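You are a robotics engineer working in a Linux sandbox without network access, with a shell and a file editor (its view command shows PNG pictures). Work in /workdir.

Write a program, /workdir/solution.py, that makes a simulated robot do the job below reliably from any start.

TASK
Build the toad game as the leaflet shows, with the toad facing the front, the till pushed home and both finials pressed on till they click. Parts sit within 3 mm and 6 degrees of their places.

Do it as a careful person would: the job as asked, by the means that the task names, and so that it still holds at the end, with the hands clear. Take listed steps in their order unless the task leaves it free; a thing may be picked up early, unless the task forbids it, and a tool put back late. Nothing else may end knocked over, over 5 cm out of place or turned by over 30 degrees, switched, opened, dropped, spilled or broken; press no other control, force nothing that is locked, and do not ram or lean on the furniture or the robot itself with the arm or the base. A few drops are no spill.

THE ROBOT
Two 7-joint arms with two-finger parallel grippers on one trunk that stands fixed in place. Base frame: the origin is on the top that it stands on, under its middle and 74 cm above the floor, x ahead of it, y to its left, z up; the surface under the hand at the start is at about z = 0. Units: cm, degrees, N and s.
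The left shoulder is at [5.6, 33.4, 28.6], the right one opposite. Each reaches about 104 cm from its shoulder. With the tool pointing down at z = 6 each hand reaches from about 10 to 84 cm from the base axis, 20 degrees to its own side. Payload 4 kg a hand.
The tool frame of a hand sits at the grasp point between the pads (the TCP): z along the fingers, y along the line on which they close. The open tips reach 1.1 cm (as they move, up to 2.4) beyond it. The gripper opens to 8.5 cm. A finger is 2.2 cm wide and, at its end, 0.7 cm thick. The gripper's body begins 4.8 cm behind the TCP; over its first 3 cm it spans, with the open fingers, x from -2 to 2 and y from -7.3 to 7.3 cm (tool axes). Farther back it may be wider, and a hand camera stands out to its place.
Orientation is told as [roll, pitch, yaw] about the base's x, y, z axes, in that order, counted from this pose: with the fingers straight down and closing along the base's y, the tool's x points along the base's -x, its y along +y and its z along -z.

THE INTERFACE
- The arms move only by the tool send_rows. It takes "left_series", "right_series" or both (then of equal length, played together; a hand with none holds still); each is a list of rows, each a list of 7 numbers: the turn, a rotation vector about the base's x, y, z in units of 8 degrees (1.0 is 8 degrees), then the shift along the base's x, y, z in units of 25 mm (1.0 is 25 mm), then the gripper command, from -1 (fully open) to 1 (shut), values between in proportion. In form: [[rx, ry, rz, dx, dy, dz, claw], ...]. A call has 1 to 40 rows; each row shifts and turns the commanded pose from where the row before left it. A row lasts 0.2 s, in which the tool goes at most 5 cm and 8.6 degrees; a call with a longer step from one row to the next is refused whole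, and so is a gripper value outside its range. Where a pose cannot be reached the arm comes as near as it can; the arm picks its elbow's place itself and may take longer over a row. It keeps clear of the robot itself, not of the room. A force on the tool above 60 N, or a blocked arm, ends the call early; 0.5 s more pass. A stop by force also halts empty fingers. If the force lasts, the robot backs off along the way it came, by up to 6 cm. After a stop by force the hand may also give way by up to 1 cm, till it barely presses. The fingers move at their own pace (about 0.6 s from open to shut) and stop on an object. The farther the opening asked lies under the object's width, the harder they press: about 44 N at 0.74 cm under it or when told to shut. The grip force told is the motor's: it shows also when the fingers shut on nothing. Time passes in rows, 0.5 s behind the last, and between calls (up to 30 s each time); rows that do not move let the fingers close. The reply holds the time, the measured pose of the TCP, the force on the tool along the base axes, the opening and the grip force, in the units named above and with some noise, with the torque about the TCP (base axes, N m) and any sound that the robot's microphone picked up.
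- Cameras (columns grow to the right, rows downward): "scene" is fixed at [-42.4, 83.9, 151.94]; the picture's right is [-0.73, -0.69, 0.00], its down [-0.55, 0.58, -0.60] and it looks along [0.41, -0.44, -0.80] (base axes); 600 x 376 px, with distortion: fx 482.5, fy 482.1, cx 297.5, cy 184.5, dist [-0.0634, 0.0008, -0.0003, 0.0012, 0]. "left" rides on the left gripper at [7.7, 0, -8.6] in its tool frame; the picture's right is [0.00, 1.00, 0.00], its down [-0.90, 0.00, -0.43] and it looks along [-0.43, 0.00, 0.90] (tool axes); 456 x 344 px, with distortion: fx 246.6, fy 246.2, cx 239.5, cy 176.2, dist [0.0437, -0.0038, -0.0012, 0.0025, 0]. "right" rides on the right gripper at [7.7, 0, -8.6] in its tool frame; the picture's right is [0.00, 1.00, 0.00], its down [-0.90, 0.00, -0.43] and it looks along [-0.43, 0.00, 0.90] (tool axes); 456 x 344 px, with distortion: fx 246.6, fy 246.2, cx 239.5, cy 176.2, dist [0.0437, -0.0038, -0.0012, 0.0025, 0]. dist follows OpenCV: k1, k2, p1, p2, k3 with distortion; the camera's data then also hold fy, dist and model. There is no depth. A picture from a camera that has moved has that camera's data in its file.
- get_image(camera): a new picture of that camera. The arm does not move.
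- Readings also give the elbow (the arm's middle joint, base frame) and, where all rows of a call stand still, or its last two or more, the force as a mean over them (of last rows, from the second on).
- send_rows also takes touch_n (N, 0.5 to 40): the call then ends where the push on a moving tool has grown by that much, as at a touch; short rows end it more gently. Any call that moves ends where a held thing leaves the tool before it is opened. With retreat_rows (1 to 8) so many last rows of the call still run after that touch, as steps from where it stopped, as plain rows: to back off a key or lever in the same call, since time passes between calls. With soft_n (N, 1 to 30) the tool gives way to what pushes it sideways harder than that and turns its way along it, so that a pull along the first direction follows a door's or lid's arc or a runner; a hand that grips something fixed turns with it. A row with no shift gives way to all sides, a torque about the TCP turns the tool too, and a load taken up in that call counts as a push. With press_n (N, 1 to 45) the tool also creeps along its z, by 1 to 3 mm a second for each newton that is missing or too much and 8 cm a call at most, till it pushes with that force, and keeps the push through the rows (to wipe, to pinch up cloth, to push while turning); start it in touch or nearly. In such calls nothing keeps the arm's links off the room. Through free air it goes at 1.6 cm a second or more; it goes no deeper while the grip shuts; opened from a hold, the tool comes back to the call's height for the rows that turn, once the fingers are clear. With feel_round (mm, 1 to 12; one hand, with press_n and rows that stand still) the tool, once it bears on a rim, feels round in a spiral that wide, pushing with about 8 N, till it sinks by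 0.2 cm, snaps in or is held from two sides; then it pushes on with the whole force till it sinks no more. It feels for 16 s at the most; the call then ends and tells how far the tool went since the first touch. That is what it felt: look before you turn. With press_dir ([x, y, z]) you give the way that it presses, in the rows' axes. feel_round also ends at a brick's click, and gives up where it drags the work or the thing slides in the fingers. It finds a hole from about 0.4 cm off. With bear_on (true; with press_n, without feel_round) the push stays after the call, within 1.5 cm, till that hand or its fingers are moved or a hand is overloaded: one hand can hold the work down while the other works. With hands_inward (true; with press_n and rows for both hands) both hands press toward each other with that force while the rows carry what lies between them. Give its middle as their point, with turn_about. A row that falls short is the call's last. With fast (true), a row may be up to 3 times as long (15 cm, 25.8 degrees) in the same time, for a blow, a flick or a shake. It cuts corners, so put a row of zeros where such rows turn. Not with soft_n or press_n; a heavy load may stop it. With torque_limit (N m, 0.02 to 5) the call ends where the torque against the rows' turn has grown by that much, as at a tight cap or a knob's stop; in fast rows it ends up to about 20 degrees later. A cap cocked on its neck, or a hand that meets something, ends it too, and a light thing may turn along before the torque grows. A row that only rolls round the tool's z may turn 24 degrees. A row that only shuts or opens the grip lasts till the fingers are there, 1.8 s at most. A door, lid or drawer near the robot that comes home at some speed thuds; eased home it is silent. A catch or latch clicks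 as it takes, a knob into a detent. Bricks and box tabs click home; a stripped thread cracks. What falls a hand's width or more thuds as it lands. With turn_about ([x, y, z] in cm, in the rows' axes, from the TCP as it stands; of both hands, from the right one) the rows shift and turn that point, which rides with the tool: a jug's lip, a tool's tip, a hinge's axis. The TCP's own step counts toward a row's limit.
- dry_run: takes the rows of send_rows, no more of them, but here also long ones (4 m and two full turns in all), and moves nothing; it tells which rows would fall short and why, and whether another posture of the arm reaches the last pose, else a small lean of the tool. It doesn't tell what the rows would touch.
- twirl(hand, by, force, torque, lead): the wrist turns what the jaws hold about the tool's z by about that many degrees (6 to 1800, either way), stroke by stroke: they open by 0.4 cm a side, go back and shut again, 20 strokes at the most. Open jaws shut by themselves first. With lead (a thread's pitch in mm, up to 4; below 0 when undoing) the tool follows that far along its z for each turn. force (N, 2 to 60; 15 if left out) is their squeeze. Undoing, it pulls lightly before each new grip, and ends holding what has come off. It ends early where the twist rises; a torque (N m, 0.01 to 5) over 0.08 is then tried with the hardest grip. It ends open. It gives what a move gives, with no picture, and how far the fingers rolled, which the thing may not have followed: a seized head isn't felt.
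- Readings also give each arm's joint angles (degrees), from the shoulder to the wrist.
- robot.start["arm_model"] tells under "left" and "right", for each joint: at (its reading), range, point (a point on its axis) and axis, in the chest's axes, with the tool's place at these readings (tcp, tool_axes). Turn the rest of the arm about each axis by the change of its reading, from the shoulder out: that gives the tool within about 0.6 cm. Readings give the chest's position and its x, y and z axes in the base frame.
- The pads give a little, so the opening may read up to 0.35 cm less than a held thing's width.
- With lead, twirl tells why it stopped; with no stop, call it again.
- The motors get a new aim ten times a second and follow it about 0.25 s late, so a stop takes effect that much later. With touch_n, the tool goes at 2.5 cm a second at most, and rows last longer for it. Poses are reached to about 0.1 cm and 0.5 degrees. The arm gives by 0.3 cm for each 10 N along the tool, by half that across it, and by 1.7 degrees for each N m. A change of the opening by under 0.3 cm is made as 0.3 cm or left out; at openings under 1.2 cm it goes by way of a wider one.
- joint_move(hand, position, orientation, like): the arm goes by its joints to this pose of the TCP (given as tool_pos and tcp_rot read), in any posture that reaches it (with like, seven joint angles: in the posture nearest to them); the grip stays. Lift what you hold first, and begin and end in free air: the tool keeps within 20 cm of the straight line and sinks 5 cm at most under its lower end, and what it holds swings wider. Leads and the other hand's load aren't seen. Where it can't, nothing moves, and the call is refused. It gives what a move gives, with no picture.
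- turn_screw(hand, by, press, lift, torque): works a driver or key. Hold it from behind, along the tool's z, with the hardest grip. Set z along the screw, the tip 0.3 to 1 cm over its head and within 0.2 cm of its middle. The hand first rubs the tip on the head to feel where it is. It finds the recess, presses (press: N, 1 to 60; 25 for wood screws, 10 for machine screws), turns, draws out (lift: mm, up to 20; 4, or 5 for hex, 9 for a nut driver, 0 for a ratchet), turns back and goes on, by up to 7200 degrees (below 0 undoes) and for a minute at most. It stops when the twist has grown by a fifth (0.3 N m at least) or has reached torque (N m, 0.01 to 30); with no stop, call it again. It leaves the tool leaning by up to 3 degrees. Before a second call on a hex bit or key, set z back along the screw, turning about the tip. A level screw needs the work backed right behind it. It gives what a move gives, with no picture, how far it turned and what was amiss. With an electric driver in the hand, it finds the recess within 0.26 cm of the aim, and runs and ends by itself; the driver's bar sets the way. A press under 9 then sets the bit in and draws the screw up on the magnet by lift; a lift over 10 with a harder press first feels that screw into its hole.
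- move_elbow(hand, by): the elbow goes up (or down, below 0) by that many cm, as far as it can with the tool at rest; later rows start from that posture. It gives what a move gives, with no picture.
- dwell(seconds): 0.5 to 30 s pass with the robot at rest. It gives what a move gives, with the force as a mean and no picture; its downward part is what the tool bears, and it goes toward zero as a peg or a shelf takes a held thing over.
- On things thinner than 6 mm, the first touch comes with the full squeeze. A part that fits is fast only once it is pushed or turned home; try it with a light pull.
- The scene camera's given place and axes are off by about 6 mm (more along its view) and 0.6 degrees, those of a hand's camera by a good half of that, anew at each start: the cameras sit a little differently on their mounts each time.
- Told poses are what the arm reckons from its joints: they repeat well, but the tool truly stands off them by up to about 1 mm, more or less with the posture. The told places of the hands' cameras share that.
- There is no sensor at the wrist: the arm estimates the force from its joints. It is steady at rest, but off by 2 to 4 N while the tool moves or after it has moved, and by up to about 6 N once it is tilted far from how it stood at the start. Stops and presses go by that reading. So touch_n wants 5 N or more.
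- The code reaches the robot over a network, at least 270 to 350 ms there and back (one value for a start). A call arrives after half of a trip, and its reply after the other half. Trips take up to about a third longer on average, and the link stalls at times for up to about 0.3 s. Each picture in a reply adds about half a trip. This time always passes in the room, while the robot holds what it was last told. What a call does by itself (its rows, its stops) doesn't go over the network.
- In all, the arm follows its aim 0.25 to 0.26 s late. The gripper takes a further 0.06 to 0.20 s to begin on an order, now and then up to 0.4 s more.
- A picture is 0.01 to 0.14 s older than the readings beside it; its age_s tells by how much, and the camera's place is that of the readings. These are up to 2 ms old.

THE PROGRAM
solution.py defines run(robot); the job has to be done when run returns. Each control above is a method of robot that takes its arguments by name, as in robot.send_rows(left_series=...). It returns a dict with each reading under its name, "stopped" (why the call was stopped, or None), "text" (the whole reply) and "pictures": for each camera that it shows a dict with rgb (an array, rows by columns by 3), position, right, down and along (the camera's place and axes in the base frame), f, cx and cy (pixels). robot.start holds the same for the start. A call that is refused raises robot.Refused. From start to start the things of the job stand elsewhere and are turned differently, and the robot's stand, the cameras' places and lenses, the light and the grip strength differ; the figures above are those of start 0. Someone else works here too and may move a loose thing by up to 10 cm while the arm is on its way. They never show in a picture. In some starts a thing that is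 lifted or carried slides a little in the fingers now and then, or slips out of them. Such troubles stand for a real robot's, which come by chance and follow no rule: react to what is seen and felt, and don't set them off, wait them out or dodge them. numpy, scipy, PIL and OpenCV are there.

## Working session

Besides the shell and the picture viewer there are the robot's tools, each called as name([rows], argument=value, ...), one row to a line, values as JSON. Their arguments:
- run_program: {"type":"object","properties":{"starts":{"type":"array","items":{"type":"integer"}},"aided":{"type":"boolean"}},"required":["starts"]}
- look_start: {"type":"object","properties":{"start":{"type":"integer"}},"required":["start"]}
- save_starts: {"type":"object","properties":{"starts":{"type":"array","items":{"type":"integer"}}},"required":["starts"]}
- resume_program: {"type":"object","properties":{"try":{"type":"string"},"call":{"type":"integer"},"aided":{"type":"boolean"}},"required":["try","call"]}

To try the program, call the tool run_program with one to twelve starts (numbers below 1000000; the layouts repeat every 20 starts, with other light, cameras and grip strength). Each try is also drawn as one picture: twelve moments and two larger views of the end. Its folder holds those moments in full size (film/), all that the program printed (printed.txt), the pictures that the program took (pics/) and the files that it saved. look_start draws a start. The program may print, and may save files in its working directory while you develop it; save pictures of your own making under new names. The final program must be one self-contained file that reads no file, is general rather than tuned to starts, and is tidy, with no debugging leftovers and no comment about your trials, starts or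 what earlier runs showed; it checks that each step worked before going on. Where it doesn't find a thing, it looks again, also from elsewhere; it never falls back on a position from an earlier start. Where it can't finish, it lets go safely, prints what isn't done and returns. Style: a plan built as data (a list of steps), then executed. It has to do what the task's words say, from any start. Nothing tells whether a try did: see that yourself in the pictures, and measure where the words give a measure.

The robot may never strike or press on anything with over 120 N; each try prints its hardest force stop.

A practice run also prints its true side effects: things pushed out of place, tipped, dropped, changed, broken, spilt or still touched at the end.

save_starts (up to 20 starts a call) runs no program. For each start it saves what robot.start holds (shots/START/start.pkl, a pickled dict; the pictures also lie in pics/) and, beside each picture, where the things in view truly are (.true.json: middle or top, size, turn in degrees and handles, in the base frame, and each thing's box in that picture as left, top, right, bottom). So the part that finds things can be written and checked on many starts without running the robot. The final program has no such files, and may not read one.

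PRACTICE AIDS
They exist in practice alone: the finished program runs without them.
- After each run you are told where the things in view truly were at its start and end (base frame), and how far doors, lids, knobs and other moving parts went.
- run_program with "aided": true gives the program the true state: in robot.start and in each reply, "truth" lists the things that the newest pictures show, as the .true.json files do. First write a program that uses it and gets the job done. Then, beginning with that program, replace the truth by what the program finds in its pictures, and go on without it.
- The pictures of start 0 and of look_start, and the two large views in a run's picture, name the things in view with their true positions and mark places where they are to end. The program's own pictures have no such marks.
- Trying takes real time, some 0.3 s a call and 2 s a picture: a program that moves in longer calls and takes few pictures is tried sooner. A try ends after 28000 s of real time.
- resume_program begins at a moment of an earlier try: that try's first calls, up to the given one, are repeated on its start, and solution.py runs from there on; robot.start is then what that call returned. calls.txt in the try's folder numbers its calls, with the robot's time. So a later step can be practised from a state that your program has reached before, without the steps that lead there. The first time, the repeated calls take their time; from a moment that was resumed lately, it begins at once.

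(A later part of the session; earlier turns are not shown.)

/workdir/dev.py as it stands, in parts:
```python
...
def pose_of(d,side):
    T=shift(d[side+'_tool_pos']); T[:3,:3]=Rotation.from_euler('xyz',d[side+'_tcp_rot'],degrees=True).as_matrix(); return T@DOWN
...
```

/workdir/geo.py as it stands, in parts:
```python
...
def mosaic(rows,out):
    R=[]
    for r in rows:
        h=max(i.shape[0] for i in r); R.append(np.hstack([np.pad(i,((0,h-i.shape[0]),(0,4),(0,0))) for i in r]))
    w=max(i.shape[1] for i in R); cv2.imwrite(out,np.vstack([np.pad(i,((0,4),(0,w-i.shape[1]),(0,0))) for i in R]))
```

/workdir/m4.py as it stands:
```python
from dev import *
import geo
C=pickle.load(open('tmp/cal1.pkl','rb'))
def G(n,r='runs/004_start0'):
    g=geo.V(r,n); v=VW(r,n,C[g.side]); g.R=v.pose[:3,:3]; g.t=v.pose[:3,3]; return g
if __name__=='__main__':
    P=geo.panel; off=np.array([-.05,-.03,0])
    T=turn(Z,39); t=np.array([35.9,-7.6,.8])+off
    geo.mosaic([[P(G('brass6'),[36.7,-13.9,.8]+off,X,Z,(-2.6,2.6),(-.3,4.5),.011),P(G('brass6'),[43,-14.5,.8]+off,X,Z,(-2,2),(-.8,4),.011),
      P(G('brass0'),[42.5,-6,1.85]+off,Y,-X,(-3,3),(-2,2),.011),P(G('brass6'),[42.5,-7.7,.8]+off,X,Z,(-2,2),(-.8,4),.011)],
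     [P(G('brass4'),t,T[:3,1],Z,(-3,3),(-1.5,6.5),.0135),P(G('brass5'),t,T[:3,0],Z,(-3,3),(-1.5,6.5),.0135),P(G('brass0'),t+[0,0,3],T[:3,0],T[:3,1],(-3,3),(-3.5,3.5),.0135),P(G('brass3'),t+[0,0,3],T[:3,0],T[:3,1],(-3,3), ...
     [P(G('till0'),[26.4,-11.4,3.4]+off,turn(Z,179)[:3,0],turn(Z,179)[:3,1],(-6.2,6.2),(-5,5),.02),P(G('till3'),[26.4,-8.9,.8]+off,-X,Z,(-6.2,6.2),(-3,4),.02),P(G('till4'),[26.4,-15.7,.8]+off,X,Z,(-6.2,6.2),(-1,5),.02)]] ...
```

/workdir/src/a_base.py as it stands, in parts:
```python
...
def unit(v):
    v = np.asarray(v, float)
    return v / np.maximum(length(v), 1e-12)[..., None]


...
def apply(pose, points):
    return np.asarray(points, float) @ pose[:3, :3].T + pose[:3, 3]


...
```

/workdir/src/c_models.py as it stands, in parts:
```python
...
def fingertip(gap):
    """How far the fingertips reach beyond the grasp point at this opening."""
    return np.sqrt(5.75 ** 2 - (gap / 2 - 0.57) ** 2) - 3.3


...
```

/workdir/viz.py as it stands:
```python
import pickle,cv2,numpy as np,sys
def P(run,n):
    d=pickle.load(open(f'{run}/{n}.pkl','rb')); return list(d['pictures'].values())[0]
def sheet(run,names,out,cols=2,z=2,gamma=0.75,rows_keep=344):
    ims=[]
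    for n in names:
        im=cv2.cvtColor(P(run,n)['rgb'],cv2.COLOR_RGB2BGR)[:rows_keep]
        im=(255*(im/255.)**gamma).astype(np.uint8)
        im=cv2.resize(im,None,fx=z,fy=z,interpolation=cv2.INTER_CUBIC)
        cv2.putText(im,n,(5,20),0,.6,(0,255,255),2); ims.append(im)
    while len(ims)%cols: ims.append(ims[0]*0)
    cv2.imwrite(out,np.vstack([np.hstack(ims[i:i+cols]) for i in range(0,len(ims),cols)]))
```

```bash
cd /workdir; cut -c1-330 runs/005_start0/printed.txt | sed 's/, /,/g; s/ \[\]$//'
```

```text
3 travel want [-54,5,-29,103,3,72,115] [35.03,48.08,29.95] F [1.0,-1.1,0.7] gap 8.53 0.1 q [-91,18,-80,103,18,75,96] 
5 roll [43.06,-16.1,29.9] F [0.4,-0.8,-1.9] gap 8.53 0.2 q [24,14,0,91,0,74,95] 
7 roll back [43.03,-16.13,29.87] F [1.9,-1.4,0.3] gap 8.53 0.1 q [16,15,-11,91,3,74,153] 
14 travel want [18,16,-30,97,8,69,-100] [35.75,-7.42,26.89] F [2.6,-1.8,0.7] gap 8.53 0.2 q [55,14,18,98,-5,69,-86] 
21 toad at [35.73,-7.47,3.83] F [1.3,0.4,0.3] gap 5.21 0.0 q [50,36,13,117,-16,29,-76] 
23 grip [35.72,-7.46,3.87] F [1.6,0.7,0.7] gap 3.59 43.6 q [50,36,13,117,-16,29,-76]  ['left_mean force: [0.7,-0.84,0.58]','right_mean force: [1.28,0.54,0.62]']
26 lift [35.76,-7.5,27.04] F [0.8,-0.2,-3.2] gap 3.59 44.3 q [56,14,20,98,-5,69,-86] 
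33 travel want [34,29,-29,66,13,88,120] [38.08,5.01,33.92] F [1.3,-0.9,-2.5] gap 3.59 43.6 q [36,28,-24,66,11,88,122] 
40 travel want [-43,18,-31,118,-63,83,-48] [37.9,13.47,39.21] F [1.9,1.6,0.4] gap 8.53 0.0 q [-57,22,-51,118,-59,75,-52] 
41 travel want [34,29,-29,66,13,88,120] [38.07,5.02,33.95] F [1.4,-0.9,-2.4] gap 3.59 43.5 q [36,28,-24,66,11,88,122]  ['left_mean force: [1.87,1.57,0.4]','right_mean force: [1.38,-0.96,-2.38]']
45 travel want [29,30,-38,66,18,89,161] [38.08,5.01,34.0] F [0.9,-0.3,-2.1] gap 3.59 43.7 q [31,30,-34,66,16,89,163] 
50 travel want [34,29,-29,66,13,88,75] [38.11,5.03,33.97] F [1.0,-0.2,-1.6] gap 3.59 43.7 q [41,27,-16,66,7,88,80] 
59 travel want [34,29,-29,66,13,88,-150] [38.03,5.0,33.98] F [1.3,0.7,-2.2] gap 3.59 44.0 q [68,27,32,68,-14,89,-128] 
68 travel want [-55,4,-29,100,2,76,115] [35.08,48.05,32.22] F [0.1,0.5,1.5] gap 8.53 0.0 q [-92,16,-80,99,16,78,99] 
73 travel want [45,31,-29,75,15,77,11] [29.99,11.39,26.86] F [2.3,0.1,-2.0] gap 3.59 44.3 q [57,29,-8,76,4,76,20] 
76 hover [29.95,11.41,10.99] F [1.2,0.0,-0.9] gap 3.59 43.9 q [58,38,-6,90,5,52,19]  ['left_mean force: [0.48,0.6,1.79]','right_mean force: [0.95,-0.03,-1.3]']
79 down (want z 9.62) [29.91,11.39,9.69] F [0.2,0.6,-1.1] gap 3.59 44.0 q [58,40,-6,91,5,50,18] stopped in row 8 (right hand): the force on the tool changed by as much as was asked; the commanded pose now lies on the row's line,as far along as the tool got ["stopped in row 8 (right hand): the force on the tool changed
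80 dwell [29.92,11.4,9.71] F [0.3,0.7,-1.4] gap 3.59 43.8 q [58,40,-6,91,5,50,19]  ['left_mean force: [0.5,0.59,1.79]','right_mean force: [0.27,0.71,-1.35]']
84 done [29.88,11.36,27.08] F [0.3,0.5,-0.1] gap 4.83 0.0 q [57,29,-8,76,4,76,20] 
[{'name': 'toad game cabinet','centre': [30.1,14.0,7.9],'size': [22.0,18.0,15.8],'yaw': 175.0,'tilt': 0,'foot_top_z': [0.0,15.8]},{'name': 'brass toad','centre': [30.0,11.6,9.1],'size': [3.6,4.3,5.4],'yaw': 175.0,'tilt': 0,'foot_top_z': [6.4,11.8]},{'name': 'toad game leaflet','centre': [58.9,-12.5,13.3]
88 travel want [17,24,-29,86,12,73,133] [42.4,-6.13,27.06] F [-0.6,-0.7,-1.0] gap 4.83 0.0 q [18,24,-27,86,11,72,135] 
96 mill at [42.38,-6.09,3.22] F [0.9,0.2,1.4] gap 7.03 0.1 q [24,43,-19,104,21,36,126] 
97 grip [42.39,-6.09,3.27] F [0.7,0.3,1.3] gap 5.4 43.7 q [24,43,-19,104,21,36,126]  ['left_mean force: [0.55,0.64,1.79]','right_mean force: [0.7,0.22,1.4]']
100 lift [42.39,-6.17,27.04] F [0.2,0.4,-1.4] gap 5.4 43.7 q [18,24,-27,86,11,73,134] 
102 travel want [34,29,-29,66,13,88,120] [38.02,4.94,33.99] F [-0.3,-0.4,-0.8] gap 5.4 43.6 q [34,28,-28,66,13,88,121] 
109 travel want [-43,18,-31,118,-63,83,-48] [37.99,13.45,39.27] F [1.2,1.8,-1.5] gap 8.53 0.1 q [-57,22,-51,117,-59,75,-53] 
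110 travel want [34,29,-29,66,13,88,120] [37.99,4.94,34.0] F [-0.3,0.2,-0.6] gap 5.4 43.7 q [34,28,-28,66,13,88,121]  ['left_mean force: [1.24,1.76,-1.39]','right_mean force: [-0.32,0.22,-0.6]']
120 travel want [-55,4,-29,100,2,76,115] [35.08,48.09,32.22] F [-0.2,-0.4,1.3] gap 8.53 0.0 q [-92,15,-79,99,15,78,100] 
123 travel want [52,41,-28,58,18,85,9] [30.39,18.58,27.07] F [0.8,-0.3,0.5] gap 5.4 44.1 q [62,38,-6,59,4,83,18] 
125 hover [30.45,18.47,12.47] F [0.0,0.4,-0.4] gap 5.4 43.7 q [61,45,-6,74,5,61,17]  ['left_mean force: [-0.21,-0.34,1.25]','right_mean force: [0.05,0.72,-0.5]']
129 down (want z 10.19) [30.47,18.56,10.34] F [0.0,0.4,1.9] gap 5.4 44.3 q [61,46,-6,76,5,58,17] stopped in row 11 (right hand): the force on the tool changed by as much as was asked; the commanded pose now lies on the row's line,as far along as the tool got ["stopped in row 11 (right hand): the force on the tool chan
130 dwell [30.47,18.56,10.34] F [-0.1,0.3,1.5] gap 5.4 43.7 q [61,46,-6,76,5,58,17]  ['left_mean force: [-0.24,-0.31,1.17]','right_mean force: [-0.1,0.38,1.6]']
134 done [30.42,18.56,27.02] F [0.7,0.3,-0.1] gap 6.64 0.0 q [61,38,-8,59,4,83,18] 
[{'name': 'toad game cabinet','centre': [30.1,14.0,7.9],'size': [22.0,18.0,15.8],'yaw': 175.0,'tilt': 0,'foot_top_z': [0.0,15.8]},{'name': 'brass mill','centre': [30.5,18.5,8.8],'size': [5.4,2.9,2.9],'yaw': 175.0,'tilt': 45,'foot_top_z': [6.7,10.9]}]
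138 travel want [8,12,-30,102,7,68,140] [36.53,-13.31,27.0] F [-0.5,0.2,0.6] gap 6.64 0.1 q [-1,14,-41,102,10,68,137] 
145 bridge at [36.53,-13.24,5.22] F [0.6,0.3,0.4] gap 3.04 0.1 q [13,36,-27,121,31,31,117] 
147 grip [36.53,-13.26,5.25] F [0.7,0.2,0.3] gap 1.41 43.9 q [13,35,-27,121,31,31,117]  ['left_mean force: [-0.27,-0.21,1.2]','right_mean force: [0.61,0.21,0.53]']
150 lift [36.57,-13.26,27.08] F [1.3,0.6,-1.1] gap 1.41 43.5 q [-2,14,-42,101,10,68,136] 
156 travel want [56,38,-29,64,17,82,-87] [24.27,18.68,27.05] F [1.1,-2.2,-0.1] gap 1.41 43.5 q [67,35,-6,65,3,81,-78] 
158 hover [24.34,18.68,12.48] F [1.0,-0.3,-0.6] gap 1.41 43.9 q [67,42,-5,80,4,59,-78]  ['left_mean force: [-0.3,-0.35,1.23]','right_mean force: [1.08,0.17,-0.68]']
161 down (want z 10.95) [24.29,18.67,11.46] F [1.0,-0.8,2.4] gap 1.41 44.2 q [68,43,-5,80,4,57,-78] stopped in row 7 (right hand): the force on the tool changed by as much as was asked; the commanded pose now lies on the row's line,as far along as the tool got ["stopped in row 7 (right hand): the force on the tool cha
162 dwell [24.3,18.68,11.46] F [1.1,-0.7,2.0] gap 1.41 44.0 q [68,43,-5,80,4,57,-78]  ['left_mean force: [-0.29,-0.35,1.26]','right_mean force: [1.07,-0.69,2.1]']
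166 done [24.37,18.61,27.07] F [1.3,-1.0,-0.6] gap 2.6 0.0 q [68,35,-5,65,3,80,-77] 
[{'name': 'toad game cabinet','centre': [30.1,14.0,7.9],'size': [22.0,18.0,15.8],'yaw': 175.0,'tilt': 0,'foot_top_z': [0.0,15.8]},{'name': 'brass bridge','centre': [24.2,18.7,8.9],'size': [4.2,1.4,3.8],'yaw': 175.0,'tilt': 0,'foot_top_z': [7.0,10.8]},{'name': 'brass bridge','centre': [36.7,-18.4,2.7],'s
171 travel want [-51,3,-29,111,2,66,21] [34.15,44.61,27.23] F [0.7,1.2,1.6] gap 8.53 0.1 q [-75,6,-56,110,5,67,16] 
179 back at [34.12,44.56,8.75] F [0.2,0.6,1.6] gap 2.44 0.0 q [-53,28,-40,129,34,33,-13] 
181 grip [34.13,44.56,8.75] F [0.2,0.4,2.6] gap 0.8 44.2 q [-53,28,-40,129,34,33,-13]  ['left_mean force: [0.23,0.45,1.72]','right_mean force: [1.31,-0.92,-0.29]']
184 lift [34.13,44.51,27.28] F [0.2,0.4,-0.9] gap 0.8 43.6 q [-76,6,-58,110,6,67,16] 
189 travel want [20,18,-29,81,9,83,131] [38.07,4.98,34.09] F [0.4,1.9,0.3] gap 0.8 44.0 q [-3,37,-83,80,37,94,104] 
191 travel want [-38,16,-31,119,-66,80,-49] [26.6,13.78,28.82] F [-0.4,12.9,-4.6] gap 2.6 0.0 q [60,22,-4,84,-4,65,-82]  ['right hand out of reach,approached as far as the arm can: row 4 (row 4: the arm would meet the other arm; short by 0.8 cm and 2.0 degrees)']
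refused it found no way there; nothing moved
192 travel want [20,18,-29,81,9,83,131] [37.95,4.63,34.4] F [1.6,-11.4,5.8] gap 0.8 43.5 q [0,37,-81,78,37,96,103]  ['left_mean force: [1.61,-11.36,5.84]','right_mean force: [-0.47,12.69,-4.54]']
refused it found no way there; nothing moved
196 travel want [-55,4,-29,100,2,76,115] [26.54,13.69,28.79] F [-0.1,13.4,-4.8] gap 2.6 0.0 q [60,22,-4,83,-4,65,-82]  ['right hand out of reach,approached as far as the arm can: row 1 (row 1: the arm would meet the other arm; short by 3.8 cm and 7.0 degrees)']
refused it found no way there; nothing moved
197 travel want [23,11,-30,103,6,67,130] [37.93,4.6,34.42] F [1.7,-11.9,6.3] gap 0.8 43.8 q [0,37,-81,78,37,96,103]  ['left hand out of reach,approached as far as the arm can: row 1 (row 1: the arm would meet the other arm; short by 3.8 cm and 2.0 degrees)']
refused it found no way there; nothing moved
199 hover [37.93,4.6,34.42] F [1.7,-12.0,6.1] gap 0.8 43.9 q [0,37,-81,78,37,96,103]  ['left hand out of reach,approached as far as the arm can: row 1 (row 1: the arm would meet the other arm; short by 2.7 cm and 1.0 degrees)']
201 down (want z 14.75) [37.89,4.53,34.02] F [0.3,0.0,0.4] gap 0.8 43.5 q [0,38,-82,78,37,96,102] stopped in row 5 (left hand): the force on the tool changed by as much as was asked (hand on the other arm); the commanded pose now lies on the row's line,as far along as the tool got ["stopped in row 5 (left hand): the f
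202 dwell [37.89,4.51,33.99] F [0.3,0.0,0.4] gap 0.8 44.0 q [0,38,-82,78,37,96,102]  ['left_mean force: [0.31,0.07,0.42]','right_mean force: [0.82,-0.38,0.11]']
206 done [37.85,4.38,27.87] F [0.6,-0.4,22.7] gap 1.99 0.1 q [1,42,-79,85,39,90,99] 
[{'name': 'toad game cabinet','centre': [30.1,14.0,7.9],'size': [22.0,18.0,15.8],'yaw': 175.0,'tilt': 0,'foot_top_z': [0.0,15.8]},{'name': 'back wall','centre': [15.0,-1.3,0.8],'size': [18.8,0.8,8.3],'yaw': -52.0,'tilt': 92,'foot_top_z': [0.0,1.7]}]
212 travel want [-42,1,-29,113,0,66,12] [34.01,39.05,26.92] F [-0.2,-0.4,0.7] gap 1.99 0.0 q [-54,1,-42,113,1,66,12] 
219 side at [34.0,39.03,5.67] F [-0.5,0.0,2.3] gap 2.39 0.0 q [-33,29,-27,134,34,23,-23] 
221 grip [33.97,39.03,5.66] F [-0.4,0.1,2.2] gap 0.8 44.1 q [-33,29,-27,134,34,23,-23]  ['left_mean force: [-0.36,0.07,2.21]','right_mean force: [1.1,0.09,1.28]']
224 lift [33.97,38.94,26.99] F [0.1,1.8,-1.4] gap 0.8 43.4 q [-57,1,-45,113,1,66,12] 
228 travel want [20,18,-29,81,9,83,131] [36.99,17.03,31.23] F [7.8,14.3,-6.3] gap 0.8 43.3 q [-29,18,-72,97,16,77,73]  ['left hand out of reach,approached as far as the arm can: row 16 (row 16: the arm would meet the other arm; short by 1.1 cm and 6.0 degrees)']
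refused it found no way there; nothing moved
232 travel want [-35,16,-31,119,-69,77,-49] [37.85,-8.64,39.09] F [-1.0,2.2,2.5] gap 2.6 0.1 q [6,13,19,122,-74,90,-43] 
235 travel want [20,18,-29,81,9,83,131] [37.63,4.43,34.32] F [0.4,1.3,0.6] gap 0.8 43.9 q [-2,34,-79,80,34,92,107] 
jump 238.0 [0.06 0.17] [ 20.  18. -29.  81.   9.  83. 131.] [ 19.5  18.2 -30.4  81.2   9.2  82.9 130.4] None
247 travel want [-55,4,-29,100,2,76,115] [34.94,-47.92,31.64] F [-0.2,1.6,0.7] gap 2.6 0.0 q [-9,3,19,102,0,76,118] 
250 travel want [16,-9,-30,120,-5,67,52] [20.33,15.08,26.96] F [1.9,-1.1,1.5] gap 0.8 43.7 q [19,-8,-27,120,-4,67,51] 
252 hover [20.29,14.99,20.91] F [0.2,-0.9,1.9] gap 0.8 43.5 q [20,-3,-30,129,-2,54,47]  ['left_mean force: [0.34,-1.02,1.36]','right_mean force: [-0.02,1.68,0.69]']
261 down (want z 11.95) [20.33,14.97,11.85] F [-0.7,0.0,1.7] gap 0.8 43.8 q [26,12,-29,139,11,31,31] stopped in row 38 (left hand): the force on the tool changed by as much as was asked; the commanded pose now lies on the row's line,as far along as the tool got ["stopped in row 38 (left hand): the force on the tool ch
263 dwell [20.33,14.97,11.85] F [0.4,-0.1,1.1] gap 0.8 44.1 q [26,12,-29,139,11,31,32]  ['left_mean force: [0.11,-0.09,1.77]','right_mean force: [-0.1,1.66,0.72]']
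266 done [20.29,15.07,27.0] F [0.9,0.7,0.0] gap 1.95 0.0 q [18,-9,-27,120,-4,67,52] 
[{'name': 'toad game cabinet','centre': [30.1,14.0,7.9],'size': [22.0,18.0,15.8],'yaw': 175.0,'tilt': 0,'foot_top_z': [0.0,15.8]},{'name': 'side wall','centre': [20.3,15.0,10.8],'size': [14.8,0.8,7.6],'yaw': -95.0,'tilt': 0,'foot_top_z': [7.0,14.6]},{'name': 'side wall','centre': [34.0,33.5,4.6],'size':
272 travel want [5,19,-29,93,10,70,144] [42.89,-14.53,26.62] F [1.1,-0.4,0.1] gap 2.6 0.0 q [18,17,-12,94,5,69,149] 
279 finial at [42.85,-14.46,3.11] F [0.7,-0.2,0.7] gap 3.99 0.1 q [22,39,-7,113,10,29,144] 
281 grip [42.88,-14.39,3.28] F [0.0,-0.1,4.1] gap 2.39 43.5 q [22,38,-7,113,10,29,144]  ['left_mean force: [0.57,0.36,0.39]','right_mean force: [0.17,0.02,3.27]']
284 lift [42.84,-14.39,26.75] F [1.8,0.1,-0.2] gap 2.39 43.9 q [18,17,-12,94,5,69,149] 
292 travel want [34,29,-29,66,13,88,-150] [38.14,5.15,33.76] F [0.4,-0.4,-1.0] gap 2.39 43.4 q [71,28,36,69,-16,88,-127] 
300 travel want [-41,17,-31,118,-64,82,-48] [38.14,12.71,39.17] F [0.3,0.1,-0.9] gap 1.95 0.1 q [-11,14,7,119,-68,92,-44] 
301 travel want [34,29,-29,66,13,88,-150] [38.15,5.11,33.77] F [0.3,-0.4,-1.1] gap 2.39 43.6 q [71,27,36,69,-16,88,-127]  ['left_mean force: [0.17,0.25,-0.85]','right_mean force: [0.33,-0.35,-1.05]']
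310 travel want [-55,4,-29,100,2,76,115] [35.26,48.22,32.17] F [0.1,0.0,2.2] gap 1.95 0.1 q [-23,3,5,100,0,76,118] 
315 travel want [50,20,-30,92,11,71,3] [19.6,7.07,26.74] F [1.9,-0.1,-0.6] gap 2.39 43.8 q [70,18,-2,92,0,70,14] 
317 hover [19.63,7.11,18.98] F [0.7,-0.4,-0.6] gap 2.39 43.7 q [69,23,-2,100,0,57,13]  ['left_mean force: [0.37,0.03,2.46]','right_mean force: [0.78,-0.04,-0.77]']
320 down (want z 17.62) [19.62,7.07,18.1] F [0.3,-0.7,-0.4] gap 2.39 44.2 q [69,24,-2,101,1,55,13] stopped in row 6 (right hand): the force on the tool changed by as much as was asked; the commanded pose now lies on the row's line,as far along as the tool got ["stopped in row 6 (right hand): the force on the tool chan
321 dwell [19.62,7.07,18.09] F [0.5,-0.4,-0.6] gap 2.39 44.0 q [69,24,-2,101,1,55,13]  ['left_mean force: [0.41,0.04,2.46]','right_mean force: [0.36,-0.5,-0.51]']
324 press [19.59,7.4,14.79] F [-2.5,-1.0,26.2] gap 2.31 44.0 q [69,26,-3,104,1,49,13]  ['left_mean force: [0.41,-0.03,2.4]','right_mean force: [-1.86,-3.21,21.53]','heard: snap']
328 done [19.54,7.05,25.73] F [1.0,0.0,-1.3] gap 3.59 0.0 q [68,19,-4,93,1,68,13] 
[{'name': 'toad game cabinet','centre': [30.1,14.0,7.9],'size': [22.0,18.0,15.8],'yaw': 175.0,'tilt': 0,'foot_top_z': [0.0,15.8]},{'name': 'brass finial','centre': [19.6,7.0,16.6],'size': [2.4,2.4,3.2],'yaw': 171.0,'tilt': 0,'foot_top_z': [15.0,18.3]},{'name': 'brass finial','centre': [43.0,-19.0,2.4],'
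331 travel want [24,6,-30,108,3,67,34] [26.26,-8.18,25.72] F [1.7,0.5,-0.9] gap 3.59 0.0 q [51,6,0,110,0,65,39] 
jump 333.7 [0.04 0.25] [ 24.   6. -30. 108.   3.  67.  34.] [ 25.    6.2 -28.3 108.    3.   66.5  34.8] None
340 till at [26.19,-7.86,3.74] F [1.6,0.1,0.7] gap 3.13 0.0 q [39,33,-15,129,23,20,15] 
342 grip [26.22,-7.84,3.75] F [1.0,-0.5,0.4] gap 1.6 43.6 q [40,33,-15,129,23,21,15]  ['left_mean force: [0.46,-0.03,2.26]','right_mean force: [1.37,-0.43,0.72]']
346 lift [26.2,-7.82,27.03] F [1.1,-1.7,-1.6] gap 1.6 44.3 q [25,6,-29,108,4,67,34] 
349 travel want [34,29,-29,66,13,88,120] [37.97,5.03,33.94] F [0.3,-0.7,-1.9] gap 1.6 43.7 q [26,32,-45,66,22,90,114] 
356 travel want [-47,19,-31,116,-59,86,-48] [38.1,16.84,39.53] F [1.2,1.1,-0.3] gap 1.95 0.0 q [-14,16,11,116,-63,98,-42] 
357 travel want [34,29,-29,66,13,88,120] [38.02,5.03,33.97] F [0.4,-0.5,-2.3] gap 1.6 44.1 q [26,32,-45,66,22,90,113]  ['left_mean force: [1.25,1.2,-0.24]','right_mean force: [0.47,-0.58,-2.28]']
367 travel want [34,29,-29,66,13,88,-150] [37.99,5.06,33.97] F [1.7,-0.4,-0.2] gap 1.6 44.1 q [58,26,13,68,-6,87,-135] 
376 travel want [-55,4,-29,100,2,76,115] [35.25,48.24,32.16] F [-0.2,-0.8,0.9] gap 1.95 0.0 q [-23,3,5,100,-1,76,119] 
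Traceback (most recent call last):
  File "solution.py",line 243,in run
    job(a,l,'till',shift(26.2,-11.35,.8)@turn(Z,179)@shift(0,-1.7,0),shift(0,-1.85,.5+tip(1.5))@turn(Z,90)@DOWN,1.5,CR@shift(0,-24,.8),1,(22,0,90))
    ~~~^^^^^^^^^^^^^^^^^^^^^^^^^^^^^^^^^^^^^^^^^^^^^^^^^^^^^^^^^^^^^^^^^^^^^^^^^^^^^^^^^^^^^^^^^^^^^^^^^^^^^^^^^^^^^^^^^^^^^^^^^^^^^^^^^^^^^^^^^^^^
  File "solution.py",line 231,in job
    T=goal@G; travel(a,up(T,max(27,T[2,3]+lift+2))); a.go(shift(0,0,lift)@T,hold=2); rep(a,'hover'); a.snap(name+'_hover')
              ~~~~~~^^^^^^^^^^^^^^^^^^^^^^^^^^^^^^^
  File "solution.py",line 202,in travel
    qs=a.c.postures(T); q=min(qs,key=a.c.strain)
                          ~~~^^^^^^^^^^^^^^^^^^^
ValueError: min() iterable argument is empty
```

```bash
cd /workdir; cat > m6.py <<'EOF'
from m4 import *
r='runs/005_start0'; P=geo.panel
def tip(g): return fingertip(g)
def S(n,zoff,xr,yr,res,dx=0):
    g=G(n,r); L=g.d['last']; T=pose_of(L,'right' if g.side=='left' else 'left')
    o=apply(T,[0,0,zoff]); ax=max((T[:3,0],T[:3,1],-T[:3,0],-T[:3,1],unit(T[:3,0]+T[:3,1]),unit(T[:3,0]-T[:3,1]),-unit(T[:3,0]+T[:3,1]),-unit(T[:3,0]-T[:3,1])),key=lambda a:a[0])
    return P(g,o,ax,-T[:3,2],xr,yr,res,.5,.7)
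geo.mosaic([[S(f'toad_show{y}',.8+tip(3.6),(-3,3),(-.5,6),.0125) for y in (0,45,-45,90)],
 [S('mill_show0',-.7+tip(5.4),(-2,2),(-2,3),.01),S('finial_show90',.2+tip(2.4),(-2,2),(-.8,4.2),.01),S('till_show0',.5+tip(1.5),(-6,6),(-.5,4.5),.013)],
 [S('side_show0',2.5+tip(.8),(-8,8),(-.5,8.5),.02),S('till_show90',.5+tip(1.5),(-8.5,8.5),(-.5,4.5),.016)]],'tmp/a.png')
EOF
python3 m6.py; python3 -c "
from viz import *
sheet('runs/005_start0',['toad_held0','toad_hover','mill_hover','bridge_held0','bridge_hover','finial_hover','side_hover','till_held0','finial_done'],'tmp/b.png',cols=3,z=1.35)"
```

```text
(no output)
```

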